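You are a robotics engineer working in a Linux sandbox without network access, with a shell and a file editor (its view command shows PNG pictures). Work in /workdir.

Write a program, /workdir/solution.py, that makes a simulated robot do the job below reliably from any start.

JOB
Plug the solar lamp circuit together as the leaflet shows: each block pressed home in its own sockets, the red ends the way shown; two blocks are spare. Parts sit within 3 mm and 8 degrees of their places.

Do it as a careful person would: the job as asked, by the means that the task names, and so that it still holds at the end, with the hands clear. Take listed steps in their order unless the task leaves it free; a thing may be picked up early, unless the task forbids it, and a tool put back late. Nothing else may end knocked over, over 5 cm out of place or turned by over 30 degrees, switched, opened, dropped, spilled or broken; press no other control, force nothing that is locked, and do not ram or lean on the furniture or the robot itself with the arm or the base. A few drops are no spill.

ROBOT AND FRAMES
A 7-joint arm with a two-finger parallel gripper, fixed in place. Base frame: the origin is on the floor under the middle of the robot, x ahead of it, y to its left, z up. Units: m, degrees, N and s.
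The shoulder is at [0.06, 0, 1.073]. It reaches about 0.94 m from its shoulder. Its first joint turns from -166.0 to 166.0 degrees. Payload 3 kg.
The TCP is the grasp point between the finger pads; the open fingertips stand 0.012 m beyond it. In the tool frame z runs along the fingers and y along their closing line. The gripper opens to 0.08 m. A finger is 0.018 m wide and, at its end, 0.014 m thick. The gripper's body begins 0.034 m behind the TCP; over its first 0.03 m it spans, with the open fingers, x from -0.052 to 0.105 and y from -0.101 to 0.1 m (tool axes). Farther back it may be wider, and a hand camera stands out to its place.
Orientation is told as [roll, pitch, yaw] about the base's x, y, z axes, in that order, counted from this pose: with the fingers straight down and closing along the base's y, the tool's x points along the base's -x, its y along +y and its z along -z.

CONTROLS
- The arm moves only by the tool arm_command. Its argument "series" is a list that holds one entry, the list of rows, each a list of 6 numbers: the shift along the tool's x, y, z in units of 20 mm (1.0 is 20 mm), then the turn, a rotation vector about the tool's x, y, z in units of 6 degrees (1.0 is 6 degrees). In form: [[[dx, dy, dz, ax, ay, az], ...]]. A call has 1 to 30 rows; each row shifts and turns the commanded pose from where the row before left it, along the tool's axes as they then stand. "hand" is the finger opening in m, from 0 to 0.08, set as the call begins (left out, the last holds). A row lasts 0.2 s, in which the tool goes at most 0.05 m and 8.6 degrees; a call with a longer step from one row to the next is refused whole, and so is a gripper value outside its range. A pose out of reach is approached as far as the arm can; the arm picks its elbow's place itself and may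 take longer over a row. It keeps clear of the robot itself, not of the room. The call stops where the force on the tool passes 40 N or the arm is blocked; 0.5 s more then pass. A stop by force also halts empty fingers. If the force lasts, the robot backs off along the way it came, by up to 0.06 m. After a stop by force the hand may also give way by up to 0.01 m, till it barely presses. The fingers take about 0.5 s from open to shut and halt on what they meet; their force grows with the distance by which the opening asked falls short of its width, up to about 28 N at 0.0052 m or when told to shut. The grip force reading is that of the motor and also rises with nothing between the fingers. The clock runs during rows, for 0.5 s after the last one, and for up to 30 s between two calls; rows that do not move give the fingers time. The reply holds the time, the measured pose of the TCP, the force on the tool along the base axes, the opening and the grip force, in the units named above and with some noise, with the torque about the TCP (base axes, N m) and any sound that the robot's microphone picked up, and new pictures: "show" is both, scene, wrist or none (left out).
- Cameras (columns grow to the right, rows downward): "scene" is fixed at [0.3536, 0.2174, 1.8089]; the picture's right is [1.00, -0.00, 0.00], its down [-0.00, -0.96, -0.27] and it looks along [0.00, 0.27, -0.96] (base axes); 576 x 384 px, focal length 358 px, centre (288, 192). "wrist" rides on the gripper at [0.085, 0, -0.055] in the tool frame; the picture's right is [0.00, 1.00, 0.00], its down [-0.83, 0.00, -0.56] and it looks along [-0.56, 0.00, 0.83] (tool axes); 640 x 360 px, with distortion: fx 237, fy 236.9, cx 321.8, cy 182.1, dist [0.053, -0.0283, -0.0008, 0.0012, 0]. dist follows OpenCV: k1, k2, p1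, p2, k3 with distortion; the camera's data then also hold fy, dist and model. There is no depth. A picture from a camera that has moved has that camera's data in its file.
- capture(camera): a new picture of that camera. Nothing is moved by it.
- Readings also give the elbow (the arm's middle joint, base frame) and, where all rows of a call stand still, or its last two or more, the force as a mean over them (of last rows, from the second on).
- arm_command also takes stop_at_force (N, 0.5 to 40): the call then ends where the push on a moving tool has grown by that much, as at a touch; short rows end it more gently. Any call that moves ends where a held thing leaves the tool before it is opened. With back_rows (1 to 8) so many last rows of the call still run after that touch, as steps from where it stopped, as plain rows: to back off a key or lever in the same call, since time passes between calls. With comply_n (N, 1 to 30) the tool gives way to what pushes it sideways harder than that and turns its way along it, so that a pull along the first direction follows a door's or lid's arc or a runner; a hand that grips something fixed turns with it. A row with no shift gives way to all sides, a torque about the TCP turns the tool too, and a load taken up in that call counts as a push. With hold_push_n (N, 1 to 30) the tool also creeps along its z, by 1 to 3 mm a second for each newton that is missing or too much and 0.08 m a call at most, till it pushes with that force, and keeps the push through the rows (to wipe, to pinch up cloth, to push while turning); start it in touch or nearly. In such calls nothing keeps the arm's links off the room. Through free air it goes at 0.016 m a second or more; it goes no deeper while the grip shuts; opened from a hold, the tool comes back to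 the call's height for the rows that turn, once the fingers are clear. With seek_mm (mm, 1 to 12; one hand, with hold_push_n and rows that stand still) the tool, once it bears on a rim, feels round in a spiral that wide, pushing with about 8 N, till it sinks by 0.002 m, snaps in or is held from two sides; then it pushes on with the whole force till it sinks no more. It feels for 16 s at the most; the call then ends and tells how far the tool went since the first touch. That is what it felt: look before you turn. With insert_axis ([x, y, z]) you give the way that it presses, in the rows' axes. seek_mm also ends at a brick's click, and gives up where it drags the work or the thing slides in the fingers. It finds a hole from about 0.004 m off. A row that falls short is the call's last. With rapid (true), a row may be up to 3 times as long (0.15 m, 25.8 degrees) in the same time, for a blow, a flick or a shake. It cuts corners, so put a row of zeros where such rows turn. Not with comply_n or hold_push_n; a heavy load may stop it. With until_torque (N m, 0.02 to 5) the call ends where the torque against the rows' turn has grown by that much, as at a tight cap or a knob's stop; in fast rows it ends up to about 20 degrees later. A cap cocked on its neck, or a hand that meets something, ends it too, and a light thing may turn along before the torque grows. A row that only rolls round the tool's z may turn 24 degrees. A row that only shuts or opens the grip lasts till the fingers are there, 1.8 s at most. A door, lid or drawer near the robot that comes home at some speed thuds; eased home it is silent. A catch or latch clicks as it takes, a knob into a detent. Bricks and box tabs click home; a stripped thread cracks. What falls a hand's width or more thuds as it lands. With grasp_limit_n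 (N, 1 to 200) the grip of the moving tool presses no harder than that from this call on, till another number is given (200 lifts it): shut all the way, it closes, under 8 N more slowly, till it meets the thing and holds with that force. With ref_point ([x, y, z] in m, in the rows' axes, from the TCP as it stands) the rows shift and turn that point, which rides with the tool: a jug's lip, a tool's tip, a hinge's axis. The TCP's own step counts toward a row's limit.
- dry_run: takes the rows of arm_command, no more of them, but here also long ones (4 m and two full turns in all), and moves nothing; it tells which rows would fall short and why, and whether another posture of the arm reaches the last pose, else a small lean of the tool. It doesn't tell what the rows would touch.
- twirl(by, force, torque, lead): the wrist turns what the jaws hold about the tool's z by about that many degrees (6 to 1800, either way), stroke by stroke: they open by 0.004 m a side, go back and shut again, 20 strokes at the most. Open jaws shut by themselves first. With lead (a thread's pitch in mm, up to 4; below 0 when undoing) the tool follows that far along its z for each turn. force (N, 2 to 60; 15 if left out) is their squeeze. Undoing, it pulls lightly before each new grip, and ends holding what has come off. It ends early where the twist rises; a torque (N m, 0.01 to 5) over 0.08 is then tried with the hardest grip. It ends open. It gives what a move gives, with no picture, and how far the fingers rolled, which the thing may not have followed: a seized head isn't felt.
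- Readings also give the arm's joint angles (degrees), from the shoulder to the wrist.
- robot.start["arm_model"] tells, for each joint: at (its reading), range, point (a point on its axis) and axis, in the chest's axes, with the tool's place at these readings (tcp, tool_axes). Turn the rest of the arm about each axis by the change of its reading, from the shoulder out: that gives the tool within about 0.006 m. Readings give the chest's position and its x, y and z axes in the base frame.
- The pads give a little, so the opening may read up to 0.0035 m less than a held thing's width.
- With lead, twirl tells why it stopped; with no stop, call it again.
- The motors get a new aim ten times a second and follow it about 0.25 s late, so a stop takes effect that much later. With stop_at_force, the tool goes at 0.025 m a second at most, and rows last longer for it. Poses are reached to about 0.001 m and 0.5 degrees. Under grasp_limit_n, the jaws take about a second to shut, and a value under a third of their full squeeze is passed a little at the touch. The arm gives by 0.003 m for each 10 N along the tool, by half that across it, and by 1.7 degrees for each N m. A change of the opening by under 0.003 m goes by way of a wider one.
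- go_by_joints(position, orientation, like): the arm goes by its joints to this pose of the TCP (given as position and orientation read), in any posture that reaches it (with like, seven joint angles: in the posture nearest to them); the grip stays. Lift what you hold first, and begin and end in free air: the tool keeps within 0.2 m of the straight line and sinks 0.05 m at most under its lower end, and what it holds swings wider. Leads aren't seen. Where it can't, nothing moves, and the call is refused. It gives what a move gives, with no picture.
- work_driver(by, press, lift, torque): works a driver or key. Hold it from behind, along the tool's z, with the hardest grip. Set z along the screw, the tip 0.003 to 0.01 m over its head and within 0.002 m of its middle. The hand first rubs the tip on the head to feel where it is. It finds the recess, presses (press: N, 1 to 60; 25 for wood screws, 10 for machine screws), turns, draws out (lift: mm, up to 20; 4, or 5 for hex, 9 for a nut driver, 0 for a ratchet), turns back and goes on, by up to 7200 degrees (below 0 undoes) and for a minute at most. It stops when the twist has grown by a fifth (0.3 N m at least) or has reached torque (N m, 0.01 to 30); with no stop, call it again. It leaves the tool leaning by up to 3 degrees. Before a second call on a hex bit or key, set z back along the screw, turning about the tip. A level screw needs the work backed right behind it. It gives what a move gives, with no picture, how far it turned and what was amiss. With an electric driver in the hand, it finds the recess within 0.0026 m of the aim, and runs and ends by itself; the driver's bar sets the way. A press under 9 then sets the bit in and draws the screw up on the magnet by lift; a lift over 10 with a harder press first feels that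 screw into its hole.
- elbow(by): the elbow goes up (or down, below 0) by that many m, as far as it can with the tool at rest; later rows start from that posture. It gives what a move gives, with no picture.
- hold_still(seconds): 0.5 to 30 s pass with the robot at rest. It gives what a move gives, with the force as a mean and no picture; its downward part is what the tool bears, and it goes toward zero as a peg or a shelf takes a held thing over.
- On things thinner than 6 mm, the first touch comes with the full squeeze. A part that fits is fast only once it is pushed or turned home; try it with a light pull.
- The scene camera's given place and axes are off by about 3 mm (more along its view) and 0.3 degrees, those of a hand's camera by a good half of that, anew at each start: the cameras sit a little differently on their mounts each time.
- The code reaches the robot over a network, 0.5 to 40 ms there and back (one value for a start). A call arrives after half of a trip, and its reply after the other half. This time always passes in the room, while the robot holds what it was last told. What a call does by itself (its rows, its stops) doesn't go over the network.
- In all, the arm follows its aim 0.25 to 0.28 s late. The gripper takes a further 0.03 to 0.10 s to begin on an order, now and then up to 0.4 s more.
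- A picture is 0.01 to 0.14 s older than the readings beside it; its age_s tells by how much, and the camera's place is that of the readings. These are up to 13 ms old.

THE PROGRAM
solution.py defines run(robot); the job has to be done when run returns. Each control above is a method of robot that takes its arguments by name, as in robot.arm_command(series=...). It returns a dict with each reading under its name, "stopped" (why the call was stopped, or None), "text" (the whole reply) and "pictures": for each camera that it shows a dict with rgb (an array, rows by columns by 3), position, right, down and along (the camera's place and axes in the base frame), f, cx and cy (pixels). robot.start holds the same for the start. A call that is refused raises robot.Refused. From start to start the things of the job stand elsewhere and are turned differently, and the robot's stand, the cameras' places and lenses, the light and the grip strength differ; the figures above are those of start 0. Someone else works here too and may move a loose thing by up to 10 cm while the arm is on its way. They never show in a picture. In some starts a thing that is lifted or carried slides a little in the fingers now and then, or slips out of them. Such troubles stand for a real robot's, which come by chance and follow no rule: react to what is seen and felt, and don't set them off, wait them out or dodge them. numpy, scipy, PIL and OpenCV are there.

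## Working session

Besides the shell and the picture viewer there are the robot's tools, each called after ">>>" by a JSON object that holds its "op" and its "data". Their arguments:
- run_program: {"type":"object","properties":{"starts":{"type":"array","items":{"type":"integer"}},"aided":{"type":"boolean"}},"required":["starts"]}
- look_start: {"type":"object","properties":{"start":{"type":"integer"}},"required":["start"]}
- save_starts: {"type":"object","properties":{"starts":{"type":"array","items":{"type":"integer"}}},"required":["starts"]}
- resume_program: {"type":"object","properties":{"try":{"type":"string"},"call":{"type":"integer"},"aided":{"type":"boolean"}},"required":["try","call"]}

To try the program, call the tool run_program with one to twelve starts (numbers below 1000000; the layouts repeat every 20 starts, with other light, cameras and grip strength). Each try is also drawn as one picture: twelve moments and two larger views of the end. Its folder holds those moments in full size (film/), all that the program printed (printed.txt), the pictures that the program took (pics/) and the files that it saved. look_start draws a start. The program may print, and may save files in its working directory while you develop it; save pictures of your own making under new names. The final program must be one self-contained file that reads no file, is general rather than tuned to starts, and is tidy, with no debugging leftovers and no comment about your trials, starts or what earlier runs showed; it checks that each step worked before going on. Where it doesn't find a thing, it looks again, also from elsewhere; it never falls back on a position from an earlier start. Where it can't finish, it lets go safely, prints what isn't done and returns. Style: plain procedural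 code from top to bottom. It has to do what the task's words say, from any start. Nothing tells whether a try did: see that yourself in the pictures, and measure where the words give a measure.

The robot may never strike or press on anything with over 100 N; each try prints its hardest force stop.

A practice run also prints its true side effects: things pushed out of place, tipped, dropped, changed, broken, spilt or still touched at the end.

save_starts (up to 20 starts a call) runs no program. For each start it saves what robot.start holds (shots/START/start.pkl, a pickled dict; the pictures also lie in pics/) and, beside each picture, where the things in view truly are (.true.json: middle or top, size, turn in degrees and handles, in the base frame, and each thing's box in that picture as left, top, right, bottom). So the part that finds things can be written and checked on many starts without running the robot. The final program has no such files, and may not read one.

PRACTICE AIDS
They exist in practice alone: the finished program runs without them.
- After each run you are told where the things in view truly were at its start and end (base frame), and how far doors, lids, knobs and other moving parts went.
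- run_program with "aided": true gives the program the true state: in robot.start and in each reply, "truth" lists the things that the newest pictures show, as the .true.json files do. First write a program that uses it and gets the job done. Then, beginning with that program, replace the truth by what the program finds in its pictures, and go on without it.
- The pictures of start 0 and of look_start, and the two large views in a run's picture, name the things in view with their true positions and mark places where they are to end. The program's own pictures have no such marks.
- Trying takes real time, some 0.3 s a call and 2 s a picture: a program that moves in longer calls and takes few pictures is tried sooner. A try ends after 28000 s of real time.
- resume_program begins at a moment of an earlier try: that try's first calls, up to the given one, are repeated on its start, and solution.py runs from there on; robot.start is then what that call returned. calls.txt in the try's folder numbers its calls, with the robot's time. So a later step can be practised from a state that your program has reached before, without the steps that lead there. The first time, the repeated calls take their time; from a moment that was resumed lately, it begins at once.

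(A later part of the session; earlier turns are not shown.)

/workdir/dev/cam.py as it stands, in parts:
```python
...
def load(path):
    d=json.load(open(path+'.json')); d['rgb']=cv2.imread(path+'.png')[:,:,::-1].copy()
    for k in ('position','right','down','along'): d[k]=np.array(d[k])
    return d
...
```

View /workdir/pics/b.png

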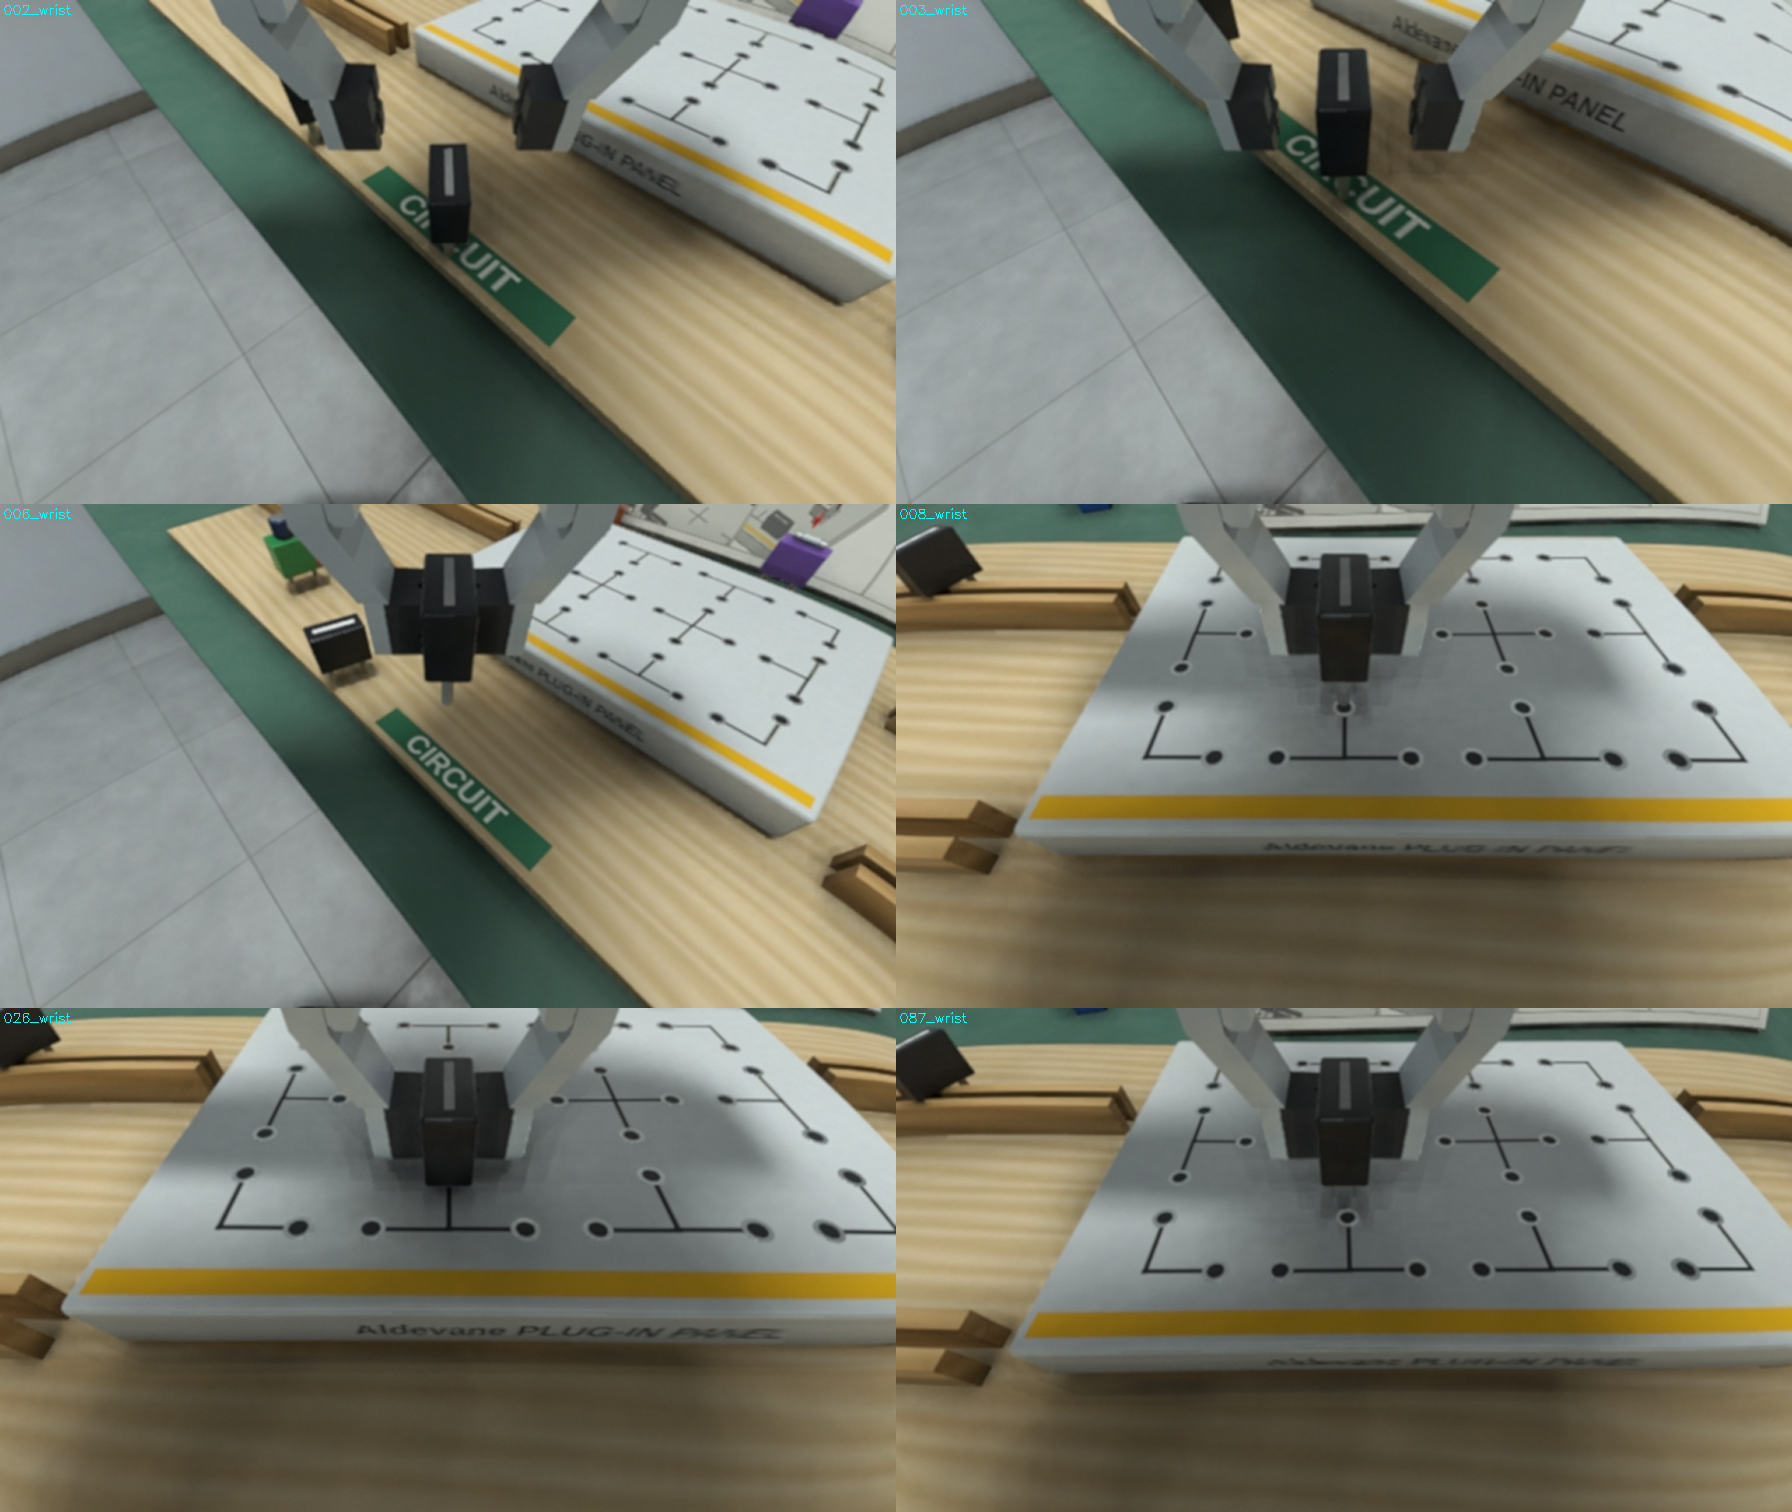

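```bash
cd /workdir; cat > dev/lay.py <<'EOF'
import json,numpy as np
def things(s):
    a=json.load(open(f'/workdir/shots/{s}/pics/000_scene.true.json'))['things']
    b=json.load(open(f'/workdir/shots/{s}/pics/000_wrist.true.json'))['things']
    for x in b:
        if not any(x['name']==y['name'] and np.allclose(x['centre'],y['centre'],atol=.003) for y in a): a.append(x)
    return a
def board(s):
    T=things(s); n={x['name']:x for x in T}
    def Rz(d): a=np.radians(d); return np.array([[np.cos(a),-np.sin(a)],[np.sin(a),np.cos(a)]])
    if 'socket panel' in n: x=n['socket panel']; return np.array(x['centre'][:2]),x['yaw']
    if 'spare resistor block' in n: x=n['spare resistor block']; return np.array(x['centre'][:2])-Rz(x['yaw'])@[0.344,-0.08],x['yaw']
    if 'spare lamp block' in n: x=n['spare lamp block']; return np.array(x['centre'][:2])-Rz(x['yaw'])@[-0.289,0.04],x['yaw']
    return {3:(np.array([0.368,0.509]),-45.),18:(np.array([0.332,0.474]),-45.)}[s]
if __name__=='__main__':
  U=[]
  for s in range(20):
    c,y=board(s); a=np.radians(y); R=np.array([[np.cos(a),-np.sin(a)],[np.sin(a),np.cos(a)]])
    out=[]
    for x in things(s):
        q=R.T@(np.array(x['centre'][:2])-c)
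        if 'block' in x['name'] and 'spare' not in x['name']:
            U.append([*q,np.hypot(x['centre'][0]-.06,x['centre'][1])])
            if x['tilt']>2 or U[-1][2]>.78: out.append(f"{x['name'][:4]}({q[0]:.3f},{q[1]:.3f} t{x['tilt']} h{x['foot_top_z'][1]-x['foot_top_z'][0]:.3f} r{U[-1][2]:.2f})")
        elif 'leaflet' in x['name']: out.append(f"LEAF({q[0]:.3f},{q[1]:.3f},{x['yaw']-y})")
    print(s,c.round(3),y,' '.join(out))
  U=np.array(U); print(U.min(0),U.max(0))
EOF
python3 dev/lay.py
```

```text
0 [0.403 0.615] -45.0 capa(-0.211,0.048 t0 h0.047 r0.83) link(0.343,0.095 t0 h0.036 r0.79) link(-0.161,0.025 t4 h0.037 r0.79) link(0.305,0.137 t0 h0.036 r0.82)
1 [0.403 0.545] -45.0 diod(0.136,0.141 t89 h0.027 r0.77) capa(-0.330,0.010 t0 h0.047 r0.79) link(-0.235,0.079 t0 h0.036 r0.80) link(0.268,0.140 t90 h0.030 r0.78)
2 [0.403 0.544] -45.0 sola(-0.290,0.098 t0 h0.037 r0.84) capa(-0.407,-0.021 t0 h0.047 r0.82) lamp(0.193,0.153 t90 h0.018 r0.78) link(0.413,-0.147 t90 h0.014 r0.55) link(-0.163,0.144 t90 h0.014 r0.83)
3 [0.368 0.509] -45.0 link(-0.387,-0.092 t90 h0.014 r0.72) link(-0.365,-0.065 t90 h0.014 r0.72)
4 [0.262 0.544] -45.0 diod(0.221,0.013 t90 h0.018 r0.54) resi(-0.404,-0.041 t90 h0.030 r0.81) link(0.218,0.182 t90 h0.014 r0.71)
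5 [0.332 0.474] -45.0 sola(-0.238,0.207 t90 h0.018 r0.83) diod(-0.102,0.139 t90 h0.030 r0.71) resi(0.134,-0.202 t90 h0.018 r0.33) link(-0.228,0.049 t4 h0.038 r0.69) LEAF(0.091,0.264,4.0)
6 [0.332 0.473] -45.0 fuse(-0.075,0.144 t63 h0.034 r0.71) link(0.152,-0.204 t180 h0.036 r0.32)
7 [0.368 0.58 ] -45.0 sola(-0.076,0.122 t0 h0.037 r0.80) link(-0.248,0.086 t0 h0.036 r0.84)
8 [0.52 0.2 ] -90.0 link(0.290,0.215 t90 h0.014 r0.68)
9 [0.368 0.58 ] -45.0 diod(0.215,0.049 t5 h0.043 r0.68) capa(-0.288,0.071 t0 h0.047 r0.85) link(-0.025,0.204 t180 h0.036 r0.86) link(-0.208,0.076 t0 h0.036 r0.81)
10 [0.57 0.2 ] -90.0 resi(-0.295,0.140 t90 h0.027 r0.82) link(-0.410,-0.014 t0 h0.036 r0.79)
11 [0.52 0.2 ] -90.0 sola(-0.441,-0.038 t180 h0.037 r0.77) link(0.250,0.081 t90 h0.014 r0.54)
12 [0.403 0.544] -45.0 capa(-0.429,-0.093 t90 h0.018 r0.78) link(0.141,-0.052 t90 h0.014 r0.57) link(0.330,0.201 t180 h0.036 r0.85)
13 [0.297 0.58 ] -45.0 sola(-0.340,-0.046 t90 h0.018 r0.79) capa(-0.307,-0.202 t90 h0.030 r0.67) resi(-0.136,0.179 t90 h0.018 r0.85) link(-0.120,-0.202 t90 h0.014 r0.52)
14 [0.332 0.474] -45.0 diod(0.287,0.061 t7 h0.045 r0.61) lamp(0.113,-0.208 t90 h0.018 r0.32)
15 [0.297 0.509] -45.0 fuse(0.235,-0.089 t4 h0.043 r0.44) link(-0.129,0.190 t180 h0.036 r0.79) LEAF(-0.052,0.313,11.0)
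16 [0.368 0.509] -45.0 sola(0.093,0.192 t180 h0.037 r0.77) capa(-0.389,0.017 t0 h0.047 r0.80) link(-0.279,0.107 t0 h0.036 r0.80) link(0.152,-0.206 t180 h0.036 r0.37)
17 [0.403 0.544] -45.0 sola(-0.434,-0.083 t0 h0.037 r0.79) capa(-0.283,0.100 t0 h0.047 r0.84) lamp(0.315,0.156 t90 h0.030 r0.80)
18 [0.332 0.474] -45.0 link(0.129,-0.148 t90 h0.014 r0.38)
19 [0.262 0.544] -45.0 capa(-0.251,-0.182 t98 h0.035 r0.60) lamp(0.307,-0.000 t90 h0.018 r0.53) link(-0.231,0.168 t90 h0.030 r0.84) link(-0.414,-0.047 t0 h0.036 r0.81) LEAF(0.007,0.291,-3.0)
[-0.441      -0.20788939  0.31466808] [0.41295036 0.215      0.86010988]
```

```bash
cd /workdir; cat > dev/core0.py <<'EOF'
import numpy as np, cv2, pickle
from types import SimpleNamespace
from scipy.spatial.transform import Rotation as Rot
from scipy.optimize import least_squares
DOWN=np.diag([-1.,1.,-1.]); UP=np.array([0,0,1.])
W=SimpleNamespace()
def turn(axis,deg): return Rot.from_rotvec(np.multiply.outer(np.radians(deg),np.asarray(axis,float))).as_matrix()
def Rz(d): return turn([0,0,1],d)
def Ry(d): return turn([0,1,0],d)
def measured(r): return np.array(r['position'],float), Rot.from_euler('xyz',r['orientation'],degrees=True).as_matrix()@DOWN
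def begin(robot):
    W.robot=robot; W.r=robot.start; W.p,W.R=measured(W.r); W.log=[]
def azim(p): return np.degrees(np.arctan2(p[1],p[0]-0.06))
def split(p,R):
    z=R[:,2]; ax=np.cross(-UP,z); n=np.linalg.norm(ax)
    lean=ax/n*np.arctan2(n,-z[2]) if n>1e-9 else np.zeros(3)
    S=Rot.from_rotvec(-lean).as_matrix()@R@DOWN
    yaw=np.degrees(np.arctan2(S[1,0],S[0,0])); mid=azim(p)+45
    return lean,mid+(yaw-mid+180)%360-180
def line(p0,R0,p1,R1,step=0.045,ang=8.0):
    l0,y0=split(p0,R0); l1,y1=split(p1,R1)
    n=int(max(1,np.ceil(np.linalg.norm(p1-p0)/step),np.ceil(np.hypot(y1-y0,np.degrees(np.linalg.norm(l1-l0)))*1.1/ang)))
    return [(p0+(p1-p0)*t,Rot.from_rotvec(l0+(l1-l0)*t).as_matrix()@Rz(y0+(y1-y0)*t)@DOWN) for t in np.arange(1,n+1)/n]
def rows_of(p,R,way):
    rows=[]
    for q,S in way:
        rows.append([float(v) for v in (*(R.T@(q-p)/0.02),*(Rot.from_matrix(R.T@S).as_rotvec(degrees=True)/6))]); p,R=q,S
    return rows
def move(p,R,step=0.045,rest=2,show=None,**kw):
    p=np.array(p,float)
    way=line(W.p,W.R,p,R,step)+[(p,R)]*rest
    while way:
        part,way=way[:30],way[30:]
        k=dict(kw)
        if show and not way: k['show']=show
        W.r=W.robot.arm_command(series=[rows_of(W.p,W.R,part)],**k); W.p,W.R=part[-1]
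        if W.r['stopped']:
            print('stopped',W.r['stopped']); W.p,W.R=measured(W.r); break
    q,S=measured(W.r)
    print('err',np.round((q-p)*1000,1),round(np.degrees(Rot.from_matrix(S.T@R).magnitude()),2),W.r['joint angles'],W.r['clock'])
    if show and W.r['pictures']: W.log.append(W.r)
    return W.r
def can(p,R):
    way=line(W.p,W.R,np.array(p),R,0.3,40)
    return 'would fall short: row' not in W.robot.dry_run(series=[rows_of(W.p,W.R,way)])['text']
CAM=np.array([0.085,0,-0.055]); ALONG=np.array([-0.5615,0,0.8275])
def view_pose(target,dist,yaw,elev):
    R=Rz(yaw)@Ry(elev-55.84)@DOWN
    return np.array(target)-R@ALONG*dist-R@CAM,R
def look(target,dist,yaw,elev): return move(*view_pose(target,dist,yaw,elev),show='wrist')
def rd(tag=''):
    r=W.r; print(tag,r['position'],r['orientation'],r['contact_force'],r['moment'],r['gripper_width'],r['stopped'],r.get('mean force'),r.get('heard'))
EOF
cat dev/core0.py > solution.py; cat >> solution.py <<'EOF'
def run(robot):
    begin(robot)
    pc=np.array([0.33234,0.47376,0.781]); P=Rz(-45)
    for tilt,u,v in [(0,0.015,-0.045),(-30,.015,.03),(-45,.015,.03),(-52,.015,.03),(-60,.015,.03),(-68,.015,.03),(25,0,.065),(35,0,.065),(45,0,.065),(55,0,.065)]:
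        # camera side up (tilt<0): hand leans to the side away from the camera
        if tilt<=0: R=Rz(45+180)@Ry(-tilt)@DOWN
        else: R=Rz(45)@Ry(-tilt)@DOWN
        if tilt<=0: R=Rz(-45)@Ry(-tilt)@DOWN; u,v=-0.04,0.0
        t=pc+P@[u,v,0]
        move(t+[0,0,0.09],R,hand=0.04)
        move(t+[0,0,0.005],R,step=0.004,stop_at_force=2,rest=0); rd(f'tilt {tilt} camz {R[2,0]:.2f}')
        print(W.r['text'][:300])
        move(W.p+[0,0,0.05],R)
EOF
```

```text
(no output)
```

>>> {"op": "run_program", "data": {"starts": [5]}}

```text
start 5: the program ran to its end; ended at 74 s after 30 calls; force stops 0; side effects: none; picture: runs/006_start5/film.png
truly, at the start (base frame, m): solar block middle [0.31, 0.789, 0.759], turned 68.0 degrees; diode block middle [0.358, 0.644, 0.765], turned -138.0 degrees; capacitor block middle [0.1, 0.523, 0.782], turned 40.0 degrees; fuse block middle [0.45, 0.526, 0.78], turned 134.0 degrees; resistor block middle [0.284, 0.236, 0.759], turned 132.0 degrees; lamp block middle [0.583, 0.321, 0.783], turned -41.0 degrees; link block middle [0.215, 0.361, 0.777], turned 92.0 degrees; link block middle [0.503, 0.26, 0.777], turned -171.0 degrees; link block middle [0.031, 0.72, 0.768], turned -87.0 degrees; link block middle [0.153, 0.426, 0.777], turned 29.0 degrees; link block middle [0.206, 0.67, 0.779], turned -155.0 degrees; link block middle [0.491, 0.319, 0.777], turned 57.0 degrees; spare resistor block middle [0.519, 0.174, 0.782], turned -45.0 degrees; socket panel middle [0.332, 0.474, 0.77], turned -45.0 degrees; circuit work board middle [0.315, 0.456, 0.762], turned -45.0 degrees; circuit leaflet middle [0.583, 0.597, 0.883], turned -41.0 degrees
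truly, at the end (base frame, m): solar block middle [0.31, 0.789, 0.759], turned 68.0 degrees; diode block middle [0.358, 0.644, 0.765], turned -138.0 degrees; capacitor block middle [0.1, 0.523, 0.782], turned 40.0 degrees; fuse block middle [0.45, 0.526, 0.78], turned 134.0 degrees; resistor block middle [0.284, 0.236, 0.759], turned 132.0 degrees; lamp block middle [0.583, 0.321, 0.783], turned -41.0 degrees; link block middle [0.503, 0.26, 0.777], turned -171.0 degrees; link block middle [0.031, 0.72, 0.768], turned -87.0 degrees; link block middle [0.153, 0.426, 0.777], turned 29.0 degrees; link block middle [0.206, 0.67, 0.779], turned -155.0 degrees; link block middle [0.491, 0.319, 0.777], turned 57.0 degrees; socket panel middle [0.332, 0.474, 0.77], turned -45.0 degrees; circuit work board middle [0.315, 0.456, 0.762], turned -45.0 degrees; circuit leaflet middle [0.583, 0.597, 0.883], turned -41.0 degrees; spare lamp block middle [0.156, 0.706, 0.785], turned -45.0 degrees; spare resistor block middle [0.519, 0.174, 0.782], turned -45.0 degrees
0, 12.9] 57.7
stopped stopped in row 21: the force on the tool changed by as much as was asked; the commanded pose now lies on the row's line, as far along as the tool got
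err [ 0.2  0.6 10.4] 0.1 [78.1, 38.9, -16.4, 129.9, 7.7, -20.5, 15.2] 62.4
tilt 35 camz -0.57 [0.3785, 0.5203, 0.7964] [0.1, -35.0, 45.0] [1.2, -0.1, 0.0] [0.0, -0.02, 0.01] 0.0395 stopped in row 21: the force on the tool changed by as much as was asked; the commanded pose now lies on the row's line, as far along as the tool got None None
clock: 62.4
position: [0.3785, 0.5203, 0.7964]
orientation: [0.1, -35.0, 45.0]
contact_force: [1.2, -0.1, 0.0]
moment: [0.0, -0.02, 0.01]
gripper_width: 0.0395
gripper_force: 0.1
joint angles: [78.1, 38.9, -16.4, 129.9, 7.7, -20.5, 15.2]
elbow: [0.1365, 0.2508, 1.2693]
joints allow a turn about the 
err [ 0.6 -0.2  0.2] 0.2 [81.2, 31.1, -19.6, 132.9, 8.7, -15.6, 13.1] 63.8
err [ 0.3 -0.2  0.2] 0.15 [86.4, 32.1, -23.4, 135.8, 12.7, -27.7, 12.3] 65.1
stopped stopped in row 17: the force on the tool changed by as much as was asked; the commanded pose now lies on the row's line, as far along as the tool got
err [ 1.1 -0.1 27.5] 0.18 [87.7, 42.7, -26.2, 132.3, 5.2, -32.7, 23.7] 69.0
tilt 45 camz -0.71 [0.3794, 0.5196, 0.8135] [-0.2, -44.9, 45.2] [0.2, -0.8, 2.0] [-0.11, 0.19, 0.08] 0.0395 stopped in row 17: the force on the tool changed by as much as was asked; the commanded pose now lies on the row's line, as far along as the tool got None None
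clock: 69.0
position: [0.3794, 0.5196, 0.8135]
orientation: [-0.2, -44.9, 45.2]
contact_force: [0.2, -0.8, 2.0]
moment: [-0.11, 0.19, 0.08]
gripper_width: 0.0395
gripper_force: 0.1
joint angles: [87.7, 42.7, -26.2, 132.3, 5.2, -32.7, 23.7]
elbow: [0.1089, 0.2657, 1.2565]
joints allow a turn about th
err [-0.4 -0.3  0. ] 0.15 [90.3, 34.4, -28.9, 135.7, 5.9, -28.2, 20.5] 70.3
err [ 0.4  0.8 -3.9] 6.31 [98.7, 39.0, -38.9, 136.1, -0.6, -32.6, 32.1] 71.3
err [ 0.7  0.5 78.9] 6.31 [100.4, 40.4, -41.2, 136.0, -2.9, -32.8, 35.5] 72.2
tilt 55 camz -0.82 [0.379, 0.5202, 0.8649] [0.2, -48.7, 44.6] [0.1, -0.4, -0.6] [0.02, -0.01, 0.0] 0.0395 None None None
clock: 72.2
position: [0.379, 0.5202, 0.8649]
orientation: [0.2, -48.7, 44.6]
contact_force: [0.1, -0.4, -0.6]
moment: [0.02, -0.01, 0.0]
gripper_width: 0.0395
gripper_force: 0.0
joint angles: [100.4, 40.4, -41.2, 136.0, -2.9, -32.8, 35.5]
elbow: [0.0681, 0.2596, 1.2703]
out of reach, approached as 
err [ 4.2  4.3 77.7] 6.31 [103.1, 32.5, -44.6, 137.4, -3.5, -27.3, 31.8] 73.5
```

```bash
cd /workdir; grep -E "^(tilt|err|out of)" runs/006_start5/printed.txt | cut -c1-125; python3 -c "
import numpy as np
for t in (30,45,52,60,68):
    c,s=np.cos(np.radians(t)),np.sin(np.radians(t)); print(t,'tip',round(12*c+9*s,1),'box',round(52*s-38*c,1))
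for t in (25,35,45):
    c,s=np.cos(np.radians(t)),np.sin(np.radians(t)); print(t,'tip',round(12*c+9*s,1),'cam',round(94*s-42*c,1))
"
```

```text
err [ 0.2 -0.   0.1] 0.24 [51.4, 19.6, 12.5, 125.6, -6.8, 35.4, 113.8] 2.8
err [0.2 0.1 7.3] 0.2 [66.5, 29.3, -2.2, 124.4, 2.8, 26.3, 107.0] 7.7
tilt 0 camz 0.00 [0.3043, 0.5021, 0.7933] [0.0, 0.2, -45.0] [-0.8, -0.4, 0.4] [0.01, -0.01, 0.03] 0.04 stopped in row 22: the
err [-0.5  0.2  0.4] 0.2 [67.1, 22.7, -2.9, 125.4, 1.8, 32.1, 107.9] 9.1
err [-0.4  0.5  0.3] 0.33 [42.0, 20.0, 17.8, 127.6, 43.9, 34.2, 66.2] 11.0
err [-0.2  0.1 10.1] 0.26 [41.5, 30.8, 19.2, 125.0, 47.3, 26.8, 59.5] 15.9
tilt -30 camz 0.50 [0.3039, 0.5021, 0.7961] [-0.1, 29.8, -44.9] [0.5, -0.7, 0.6] [0.02, -0.04, -0.05] 0.04 stopped in row 22:
err [-0.1 -0.1  0.2] 0.26 [41.6, 23.4, 18.6, 127.2, 45.3, 31.3, 63.8] 17.2
err [-0.3  0.2  0.2] 0.21 [32.0, 23.0, 24.0, 126.4, 59.7, 41.8, 49.5] 18.8
err [-0.3  0.3 10. ] 0.22 [32.5, 34.1, 23.9, 123.0, 62.1, 36.0, 42.2] 23.6
tilt -45 camz 0.71 [0.3038, 0.5023, 0.796] [0.0, 44.9, -45.2] [-0.7, -0.9, 0.5] [0.03, -0.01, 0.0] 0.0403 stopped in row 22: 
err [-0.1 -0.3 -0.7] 0.22 [31.9, 26.7, 24.3, 125.5, 60.5, 39.5, 47.0] 24.9
err [-0.1  0.2 -0.5] 0.3 [27.9, 25.1, 25.9, 125.6, 64.4, 46.3, 43.5] 26.1
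err [-0.3  0.3  9.7] 0.22 [28.9, 36.3, 25.2, 121.9, 65.9, 41.3, 36.6] 30.9
tilt -52 camz 0.79 [0.3038, 0.5023, 0.7957] [0.2, 51.9, -45.0] [-0.2, 0.1, 1.8] [-0.03, 0.03, -0.03] 0.0395 stopped in row 21
err [0.4 0.6 0. ] 0.3 [28.1, 29.0, 25.8, 124.2, 64.3, 44.9, 41.6] 32.2
err [ 0.1  0.9 -0.3] 0.24 [23.8, 28.3, 27.5, 124.2, 67.9, 52.6, 38.3] 33.6
err [-0.3  0.1 17.5] 0.24 [25.2, 38.1, 26.3, 120.8, 68.3, 48.5, 32.5] 38.0
tilt -60 camz 0.87 [0.3038, 0.5021, 0.8035] [0.1, 59.9, -44.7] [-0.6, -1.8, 4.6] [-0.27, -0.12, -0.1] 0.0395 stopped in row 1
err [-0.2  0.7 -0.1] 0.24 [23.9, 30.8, 27.5, 123.5, 68.0, 51.3, 36.8] 39.4
err [0.2 0.9 0.7] 0.42 [20.2, 31.7, 28.9, 123.1, 71.0, 58.4, 33.9] 40.7
err [ 0.6 -0.5 26.6] 0.22 [21.6, 40.3, 27.3, 119.8, 70.4, 55.5, 29.2] 44.6
tilt -68 camz 0.93 [0.3047, 0.5015, 0.8126] [0.1, 68.2, -45.0] [-0.4, 0.1, 0.9] [-0.04, -0.03, -0.02] 0.0395 stopped in row 1
err [ 0.4  0.3 -0.9] 0.32 [20.0, 33.2, 28.8, 122.6, 70.7, 57.9, 33.1] 46.0
err [ 0.2  0.8 -0.2] 0.14 [79.9, 24.8, -19.5, 130.3, 6.9, 2.4, 11.9] 50.1
err [-0.4  0.8 10. ] 0.14 [74.0, 35.4, -12.9, 127.2, 8.1, -5.5, 11.6] 55.0
tilt 25 camz -0.42 [0.3779, 0.5205, 0.796] [0.0, -24.9, 45.1] [0.7, 0.6, 0.7] [0.03, 0.01, 0.02] 0.0395 stopped in row 22: th
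err [ 0.2 -0.2 -0.5] 0.1 [77.5, 28.2, -16.8, 129.6, 7.5, -0.5, 11.6] 56.3
err [ 0.2 -0.2  0.4] 0.2 [84.1, 27.5, -22.6, 134.1, 8.6, -13.0, 12.9] 57.7
err [ 0.2  0.6 10.4] 0.1 [78.1, 38.9, -16.4, 129.9, 7.7, -20.5, 15.2] 62.4
tilt 35 camz -0.57 [0.3785, 0.5203, 0.7964] [0.1, -35.0, 45.0] [1.2, -0.1, 0.0] [0.0, -0.02, 0.01] 0.0395 stopped in row 21: 
err [ 0.6 -0.2  0.2] 0.2 [81.2, 31.1, -19.6, 132.9, 8.7, -15.6, 13.1] 63.8
err [ 0.3 -0.2  0.2] 0.15 [86.4, 32.1, -23.4, 135.8, 12.7, -27.7, 12.3] 65.1
err [ 1.1 -0.1 27.5] 0.18 [87.7, 42.7, -26.2, 132.3, 5.2, -32.7, 23.7] 69.0
tilt 45 camz -0.71 [0.3794, 0.5196, 0.8135] [-0.2, -44.9, 45.2] [0.2, -0.8, 2.0] [-0.11, 0.19, 0.08] 0.0395 stopped in row 17
err [-0.4 -0.3  0. ] 0.15 [90.3, 34.4, -28.9, 135.7, 5.9, -28.2, 20.5] 70.3
err [ 0.4  0.8 -3.9] 6.31 [98.7, 39.0, -38.9, 136.1, -0.6, -32.6, 32.1] 71.3
err [ 0.7  0.5 78.9] 6.31 [100.4, 40.4, -41.2, 136.0, -2.9, -32.8, 35.5] 72.2
tilt 55 camz -0.82 [0.379, 0.5202, 0.8649] [0.2, -48.7, 44.6] [0.1, -0.4, -0.6] [0.02, -0.01, 0.0] 0.0395 None None None
out of reach, approached as 
err [ 4.2  4.3 77.7] 6.31 [103.1, 32.5, -44.6, 137.4, -3.5, -27.3, 31.8] 73.5
30 tip 14.9 box -6.9
45 tip 14.8 box 9.9
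52 tip 14.5 box 17.6
60 tip 13.8 box 26.0
68 tip 12.8 box 34.0
25 tip 14.7 cam 1.7
35 tip 15.0 cam 19.5
45 tip 14.8 cam 36.8
```

```bash
cd /workdir; cat > dev/a_base.py <<'EOF'
import itertools
from types import SimpleNamespace

import cv2
import numpy as np
from scipy.optimize import least_squares
from scipy.spatial.transform import Rotation

# Lengths are in m and angles in degrees. A pose is a pair (position, rotation matrix).
MM = 0.001
X, Y, Z = np.eye(3)
FINGERS_DOWN = np.diag([-1.0, 1.0, -1.0])

# The panel's frame lies in its top face: x to the right, y away from the yellow stripe.
PANEL_HALF = np.array([118, 84]) * MM
PIN_X = 9.5 * MM
SLOTS = [(x * MM, y * MM, 0) for x in (-60, 0, 60) for y in (-60, 0, 60)]
SLOTS += [(x * MM, y * MM, 90) for x in (-90, -30, 30, 90) for y in (-30, 30)]
SOCKETS = np.array([[x + s * PIN_X * (a == 0), y + s * PIN_X * (a == 90), 0] for x, y, a in SLOTS for s in (-1, 1)])
BOARD_Z, TABLE_Z = -22 * MM, -31 * MM

CAMERA_AT = np.array([85, 0, -55]) * MM
CAMERA_ALONG = np.array([-0.5615, 0, 0.8275])
CAMERA_DIP = 55.84

# What is known in this run.
now = SimpleNamespace()


# ---------------------------------------------------------------- geometry

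def turn(axis, degrees):
    return Rotation.from_rotvec(np.multiply.outer(degrees, axis), degrees=True).as_matrix()


def angle_between(a, b):
    return np.degrees(Rotation.from_matrix(np.swapaxes(a, -1, -2) @ b).magnitude())


def heading(v):
    return np.degrees(np.arctan2(v[..., 1], v[..., 0]))


def place(pose, points):
    return np.asarray(points) @ np.swapaxes(pose[1], -1, -2) + pose[0][..., None, :] if pose[0].ndim > 1 \
        else np.asarray(points) @ pose[1].T + pose[0]


def local(pose, points):
    return (np.asarray(points) - pose[0]) @ pose[1]


def join(a, b):
    return a[0] + (a[1] @ b[0][..., None])[..., 0], a[1] @ b[1]


def inverse(pose):
    back = np.swapaxes(pose[1], -1, -2)
    return -(back @ pose[0][..., None])[..., 0], back


def raised(pose, by):
    return pose[0] + Z * by, pose[1]


def corners(low, high):
    return np.array(list(itertools.product(*zip(low, high))))


# ---------------------------------------------------------------- the arm

def forward(joints):
    """Joint points, joint axes and tool pose for each row of joint angles."""
    model = now.robot.start["arm_model"]
    chest = np.array(now.robot.start["chest position"])
    shift, rot = np.zeros((len(joints), 3)), np.tile(np.eye(3), (len(joints), 1, 1))
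    points, axes = [], []
    for k in range(7):
        point, axis = np.array(model["point"][k]) + chest, np.array(model["axis"][k])
        points.append(shift + rot @ point)
        axes.append(rot @ axis)
        rot = rot @ turn(axis / np.linalg.norm(axis), joints[:, k] - model["at"][k])
        shift = points[-1] - rot @ point
    tool = shift + rot @ (np.array(model["tcp"]) + chest), rot @ np.array(model["tool_axes"]).T
    return np.stack(points, 1), np.stack(axes, 1), tool


def lean_and_spin(pose):
    """A tool orientation as a lean from the vertical and a spin within the last joint's range."""
    p, rot = pose
    axis = np.cross(-Z, rot[..., 2])
    sine = np.linalg.norm(axis, axis=-1, keepdims=True)
    lean = axis / np.maximum(sine, 1e-9) * np.arctan2(sine, -rot[..., 2:, 2])
    level = Rotation.from_rotvec(-lean).as_matrix() @ rot @ FINGERS_DOWN
    middle = heading(p - now.shoulder) + 45
    return lean, middle + (heading(level[..., 0]) - middle + 180) % 360 - 180


def reach(poses):
    """For each tool pose: the degrees left to the nearest joint limit (below 0: out of reach), and the joints' points."""
    p, rot = poses
    limits = np.array(now.robot.start["arm_model"]["range"])
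    limits[2], limits[3, 0] = (-45, 45), 28
    bearing = heading(p - now.shoulder)
    joints = np.tile([0.0, 35, 0, 105, 0, 40, 0], (len(p), 1))
    joints[:, 0], joints[:, 6] = bearing, bearing - lean_and_spin(poses)[1]
    for step in range(30):
        points, axes, tool = forward(joints)
        miss = np.hstack([p - tool[0], 0.3 * Rotation.from_matrix(rot @ tool[1].transpose(0, 2, 1)).as_rotvec()])
        jac = np.concatenate([np.cross(axes, tool[0][:, None] - points), 0.3 * axes], 2) * [[1], [1], [0.4], [1], [1], [1], [1]]
        normal = jac.transpose(0, 2, 1) @ jac + np.eye(6) * (2e-3 if step < 10 else 1e-4)
        change = np.degrees(jac @ np.linalg.solve(normal, miss[..., None]))[..., 0] * [1, 1, 0.4, 1, 1, 1, 1]
        change /= np.maximum(1, np.abs(change).max(1, keepdims=True) / 20)
        joints = np.clip(joints + change, limits[:, 0], limits[:, 1])
    spare = np.minimum(joints - limits[:, 0], limits[:, 1] - joints).min(1)
    return np.where(np.linalg.norm(miss, axis=1) < 2 * MM, spare, -1), points


def line(a, b, step=0.045, degrees=8.0):
    """Poses from a (left out) to b, in steps that a row allows."""
    (lean_a, spin_a), (lean_b, spin_b) = lean_and_spin(a), lean_and_spin(b)
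    sweep = 1.15 * np.hypot(spin_b - spin_a, np.degrees(np.linalg.norm(lean_b - lean_a)))
    count = int(max(1, np.ceil(np.linalg.norm(b[0] - a[0]) / step), np.ceil(sweep / degrees)))
    return [(a[0] + (b[0] - a[0]) * t,
             Rotation.from_rotvec(lean_a + (lean_b - lean_a) * t).as_matrix()
             @ turn(Z, spin_a + (spin_b - spin_a) * t) @ FINGERS_DOWN) for t in np.arange(1, count + 1) / count]


def rows_for(start, way):
    rows = []
    for pose in way:
        shift, rot = join(inverse(start), pose)
        rows.append([float(v) for v in (*shift / 0.02, *Rotation.from_matrix(rot).as_rotvec(degrees=True) / 6)])
        start = pose
    return rows


def tool_pose(reply=None):
    reply = reply or now.reply
    rot = Rotation.from_euler("xyz", reply["orientation"], degrees=True).as_matrix()
    return np.array(reply["position"], float), rot @ FINGERS_DOWN
EOF
cat > dev/b_cam.py <<'EOF'


# ---------------------------------------------------------------- pictures

def make_view(reply, camera="wrist"):
    data = reply["pictures"][camera]
    return SimpleNamespace(
        rgb=np.ascontiguousarray(data["rgb"]), tool=tool_pose(reply), opening=reply["gripper_width"],
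        given=(np.array(data["position"], float), np.array([data["right"], data["down"], data["along"]], float).T),
        focal=np.array([data["f"], data.get("fy", data["f"])]), centre=np.array([data["cx"], data["cy"]]),
        dist=data.get("dist", np.zeros(5)), on_hand=camera == "wrist")


def eye(view, mount=None):
    """The camera's pose, with the error of the hand camera's mount taken out."""
    if not view.on_hand:
        return view.given
    mount = now.mount if mount is None else mount
    return join(view.given, (mount[:3], Rotation.from_rotvec(mount[3:]).as_matrix()))


def project(view, points, mount=None):
    """Pixels of points; those far outside the field of view land far outside the picture."""
    q = local(eye(view, mount), points)
    depth = np.maximum(q[..., 2], 1e-4)
    x, y = q[..., 0] / depth, q[..., 1] / depth
    k1, k2, p1, p2, k3 = view.dist
    r2 = np.minimum(x * x + y * y, 2.8)
    bend = 1 + r2 * (k1 + r2 * (k2 + r2 * k3))
    near = r2 < 2.8
    u = x * bend + near * (2 * p1 * x * y + p2 * (r2 + 2 * x * x))
    v = y * bend + near * (2 * p2 * x * y + p1 * (r2 + 2 * y * y))
    return np.stack([u, v], -1) * view.focal + view.centre


def sample(image, pixels, outside=0):
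    flat = np.clip(pixels.reshape(-1, 2), -9, 9999).astype(np.float32)
    padded = np.vstack([flat, np.zeros((-len(flat) % 1024, 2), np.float32)]).reshape(-1, 1024, 2)
    values = cv2.remap(image, padded, None, cv2.INTER_LINEAR, borderValue=(outside,) * 4)
    return values.reshape(-1, *image.shape[2:])[:len(flat)].reshape(*pixels.shape[:-1], *image.shape[2:])


def plane_grid(half, step):
    x, y = np.meshgrid(*(np.arange(-round(h / step), round(h / step) + 1) * step for h in half))
    return np.stack([x, y, 0 * x], -1)


def finger_boxes(opening):
    """The pads and the shanks of both fingers in the tool's frame."""
    half = opening / 2
    right = [((-9 * MM, half, -9 * MM), (9 * MM, half + 15 * MM, 12 * MM)),
             ((-10.5 * MM, half + 5 * MM, -36 * MM), (10.5 * MM, half + 27 * MM, -5 * MM))]
    return [(np.array(low) * [1, side, 1], np.array(high) * [1, side, 1]) for low, high in right for side in (1, -1)]


def blot(mask, view, points, grow=0):
    hull = cv2.convexHull(np.clip(project(view, points), -3000, 3000).round().astype(np.int32))
    cv2.fillConvexPoly(mask, hull, 0)
    if grow:
        cv2.polylines(mask, [hull], True, 0, 2 * grow)


def past_fingers(view):
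    """1 where the picture is not covered by the fingers."""
    mask = np.ones(view.rgb.shape[:2], np.float32)
    for low, high in finger_boxes(view.opening) if view.on_hand else []:
        blot(mask, view, place(view.tool, corners(low, high)), 3)
    return mask


def log_grey(view):
    return np.log(view.rgb.astype(np.float32).mean(2) + 8)


# ---------------------------------------------------------------- the panel

def match_panel(view, near):
    """Finds the panel's printed grid round a point, at any turn and height; gives its pose or None."""
    step = 2 * MM
    grid = plane_grid((0.36, 0.36), step) + near
    pixels = project(view, grid)
    flat = sample(log_grey(view), pixels)
    marks = cv2.morphologyEx(flat, cv2.MORPH_BLACKHAT, np.ones((5, 5), np.uint8))
    marks = np.minimum(marks, 0.4) * cv2.erode(sample(past_fingers(view), pixels), np.ones((7, 7), np.uint8))
    marks = cv2.GaussianBlur(marks, (0, 0), 1.2) + 0.01 * np.random.default_rng(0).random(marks.shape, np.float32)
    nodes = np.round((SOCKETS - [0.03, 0, 0]) / 0.06) * 0.06 + [0.03, 0, 0]
    best = (0.4, None)
    for scale, yaw in itertools.product(1.04 ** np.arange(-6, 7), range(0, 180, 3)):
        half = int(0.125 * scale / step)
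        drawing = np.zeros((2 * half + 1,) * 2, np.uint8)
        ends = ((np.stack([SOCKETS, nodes], 1) @ turn(Z, yaw).T)[..., :2] * scale / step + half) * 16
        for socket, node in ends.round().astype(int):
            cv2.line(drawing, socket, node, 110, 1, cv2.LINE_AA, 4)
            cv2.circle(drawing, socket, 16, 255, -1, cv2.LINE_AA, 4)
        drawing = cv2.GaussianBlur(drawing.astype(np.float32), (0, 0), 1.2)
        _, score, _, (col, row) = cv2.minMaxLoc(cv2.matchTemplate(marks, drawing, cv2.TM_CCOEFF_NORMED))
        if score > best[0]:
            camera = eye(view)[0]
            best = (score, (camera + (grid[row + half, col + half] - camera) / scale, turn(Z, yaw)))
    if best[1] is None:
        return None
    sides = [best[1], (best[1][0], best[1][1] @ turn(Z, 180))]
    stripe = [[x, -77 * MM, 0] for x in np.linspace(-0.1, 0.1, 21)]
    colours = [sample(view.rgb, project(view, place(pose, stripe))).astype(float) for pose in sides]
    return sides[int(np.argmax([np.mean((c[:, 0] - c[:, 2]) / (c[:, 0] + 8)) for c in colours]))]


def spot_sockets(view, panel, within, covers=()):
    """Numbers and pixels of the sockets that show within a distance of where the panel's pose puts them."""
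    step = 0.4 * MM
    edge = 14
    grid = plane_grid((within + edge * step,) * 2, step)
    grey, free = log_grey(view), past_fingers(view)
    for points in covers:
        blot(free, view, points, 2)
    numbers, pixels = [], []
    for number, socket in enumerate(SOCKETS):
        patch = project(view, place(panel, grid + socket))
        if sample(free, patch[edge // 2:-edge // 2, edge // 2:-edge // 2]).min() < 1:
            continue
        flat = sample(grey, patch)
        dark = (cv2.GaussianBlur(flat, (0, 0), 5) - cv2.GaussianBlur(flat, (0, 0), 3))[edge:-edge, edge:-edge]
        row, col = np.unravel_index(dark.argmax(), dark.shape)
        if dark.max() < 0.05 or not (0 < row < len(dark) - 1 and 0 < col < len(dark) - 1):
            continue
        fine = [(a - c) / (2 * (a - 2 * b + c)) for a, b, c in (dark[row, col - 1:col + 2], dark[row - 1:row + 2, col])]
        numbers.append(number)
        pixels.append(project(view, place(panel, socket + grid[row + edge, col + edge] + step * np.array([*fine, 0]))))
    return np.array(numbers, int), np.reshape(pixels, (-1, 2))


def fit_panel(views, panel, within, covers=(), with_mount=False):
    """Fits the panel's pose, and if asked its height and the camera's mount, to the sockets; None if they don't agree."""
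    spots = [spot_sockets(view, panel, within, covers) for view in views]
    if sum(len(numbers) for numbers, _ in spots) < 6:
        return None

    def unpack(x):
        pose = panel[0] + [x[0], x[1], x[3] if with_mount else 0], turn(Z, np.degrees(x[2])) @ panel[1]
        return pose, x[4:] if with_mount else now.mount

    def misses(x):
        pose, mount = unpack(x)
        parts = [(project(view, place(pose, SOCKETS[numbers]), mount) - pixels).ravel()
                 for view, (numbers, pixels) in zip(views, spots)]
        return np.concatenate(parts + [mount * 30] * with_mount)

    start = np.concatenate([np.zeros(4), now.mount]) if with_mount else np.zeros(3)
    fit = least_squares(misses, start, loss="soft_l1", f_scale=0.3, x_scale=MM)
    fit = least_squares(misses, fit.x, loss="cauchy", f_scale=0.4, x_scale=MM)
    trace("panel", len(fit.fun) // 2, np.median(np.abs(fit.fun)), fit.x * 1000)
    if np.median(np.abs(fit.fun)) > (0.6 if with_mount else 1.5):
        return None
    pose, now.mount = unpack(fit.x)
    return pose


def find_wood(view):
    """The middle of the largest patch of wood in the picture, as a direction from the camera."""
    hue, saturation, value = cv2.split(cv2.cvtColor(cv2.GaussianBlur(view.rgb, (0, 0), 1.5), cv2.COLOR_RGB2HSV))
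    wood = (hue > 10) & (hue < 32) & (saturation > 50) & (saturation < 160) & (value > 60)
    wood = cv2.morphologyEx(wood.astype(np.uint8), cv2.MORPH_OPEN, np.ones((5, 5), np.uint8))
    count, _, stats, middles = cv2.connectedComponentsWithStats(wood)
    if count < 2:
        return None
    areas = stats[1:, cv2.CC_STAT_AREA]
    middle = np.average(middles[1:], 0, areas * (areas > 0.3 * areas.max()))
    return eye(view)[1] @ np.append((middle - view.centre) / view.focal, 1)
EOF
cat > dev/t_panel.py <<'EOF'
import pickle,time,sys
def trace(*a): print(*[np.round(x,3) if isinstance(x,(np.ndarray,float,np.floating)) else x for x in a])
exec(open('/workdir/dev/a_base.py').read()); exec(open('/workdir/dev/b_cam.py').read())
sys.path.insert(0,'/workdir/dev'); import lay, cam
now.mount=np.zeros(6)
for s in range(20):
    st=pickle.load(open(f'/workdir/shots/{s}/start.pkl','rb'))
    v=make_view(st,'scene'); d=find_wood(v); p=v.given[0]+d*(0.77-v.given[0][2])/d[2]
    v=make_view(st); t=time.time(); m=match_panel(v,np.array([*p[:2],0.8]))
    print(s,(p[:2]-lay.board(s)[0]).round(3), m and ((m[0]-[*lay.board(s)[0],.781]).round(3),heading(m[1][:,0]).round(1)),round(time.time()-t,1))
now.robot=SimpleNamespace(start=pickle.load(open('/workdir/shots/5/start.pkl','rb'))); now.shoulder=np.array([.06,0,1.073])
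for r in (0.3,0.35,0.5,0.7,0.76,0.8,0.83,0.86,0.88):
    tl=np.arange(-60,61,10.); R=turn(Y,-tl)@FINGERS_DOWN; t=time.time()
    a=reach((np.tile([r+.06,0,0.77],(len(tl),1)),R))[0]
    b=reach((np.tile([r+.06,0,0.77],(len(tl),1)),turn(X,tl)@FINGERS_DOWN))[0]
    print(r,a.round().astype(int),b.round().astype(int),round(time.time()-t,2))
EOF
python3 dev/t_panel.py
```

```text
0 [-0.001 -0.053] None 3.9
1 [-0.036 -0.024] None 3.0
2 [-0.007 -0.025] (array([ 0.003,  0.003, -0.006]), np.float64(-45.0)) 2.5
3 [ 0.012 -0.071] (array([ 0.043, -0.036, -0.009]), np.float64(-45.0)) 2.4
4 [ 0.    -0.051] (array([ 0.004, -0.   , -0.008]), np.float64(-45.0)) 2.5
5 [-0.067 -0.011] None 2.2
6 [-0.037 -0.028] None 2.6
7 [-0.042  0.003] None 2.6
8 [-0.036 -0.121] (array([ 0.002, -0.005, -0.004]), np.float64(-90.0)) 3.4
9 [-0.098  0.049] (array([-0.005, -0.003,  0.005]), np.float64(-45.0)) 2.3
10 [-0.038 -0.027] (array([ 0.002, -0.005, -0.006]), np.float64(-90.0)) 3.0
11 [-0.052  0.156] (array([-0.004, -0.003,  0.006]), np.float64(-90.0)) 2.0
12 [ 0.003 -0.05 ] (array([ 0.003,  0.003, -0.007]), np.float64(-45.0)) 2.2
13 [-0.074  0.009] (array([ 0.001,  0.005, -0.009]), np.float64(-45.0)) 1.9
14 [-0.009 -0.042] (array([ 0.008, -0.003, -0.003]), np.float64(-45.0)) 2.0
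15 [ 0.075 -0.095] (array([ 0.002,  0.004, -0.002]), np.float64(-45.0)) 2.1
16 [-0.073  0.031] None 2.7
17 [ 0.003 -0.037] (array([ 0.   ,  0.   , -0.005]), np.float64(-45.0)) 2.0
18 [ 0.037 -0.034] (array([ 0.041,  0.038, -0.008]), np.float64(-45.0)) 2.0
19 [-0.173  0.106] (array([-0.006, -0.001,  0.006]), np.float64(-45.0)) 1.9
0.3 [45 37 29 22 15  9  4 -1 -1 -1 -1 -1 -1] [23 19 16 14 12 11  4 11 12 14 16 19 23] 0.04
0.35 [45 45 39 31 24 17 12  7 -1 -1 -1 -1 -1] [30 27 23 21 19 16 12 16 19 21 23 27 30] 0.04
0.5 [41 45 45 45 45 45 39 33 19  2 -1 -1 -1] [35 35 35 36 37 40 39 40 37 36 35 35 35] 0.04
0.7 [-1 -1 -1 -1 30 43 45 45 42 27 12 -1 -1] [34 36 37 39 40 43 45 43 40 39 37 36 34] 0.04
0.76 [-1 -1 -1 -1 -1 12 37 42 44 35 20  7 -1] [ 0 18 26 31 35 36 37 36 35 31 26 18  0] 0.04
0.8 [-1 -1 -1 -1 -1 -1  4 33 37 38 27 13  1] [-1 -1 -1 -1 -1 -1  4 -1 -1 -1 -1 -1 -1] 0.04
0.83 [-1 -1 -1 -1 -1 -1 -1  9 30 32 32 18  6] [-1 -1 -1 -1 -1 -1 -1 -1 -1 -1 -1 -1 -1] 0.04
0.86 [-1 -1 -1 -1 -1 -1 -1 -1 -1 24 25 22 14] [-1 -1 -1 -1 -1 -1 -1 -1 -1 -1 -1 -1 -1] 0.04
0.88 [-1 -1 -1 -1 -1 -1 -1 -1 -1 -1 18 16 10] [-1 -1 -1 -1 -1 -1 -1 -1 -1 -1 -1 -1 -1] 0.04
```

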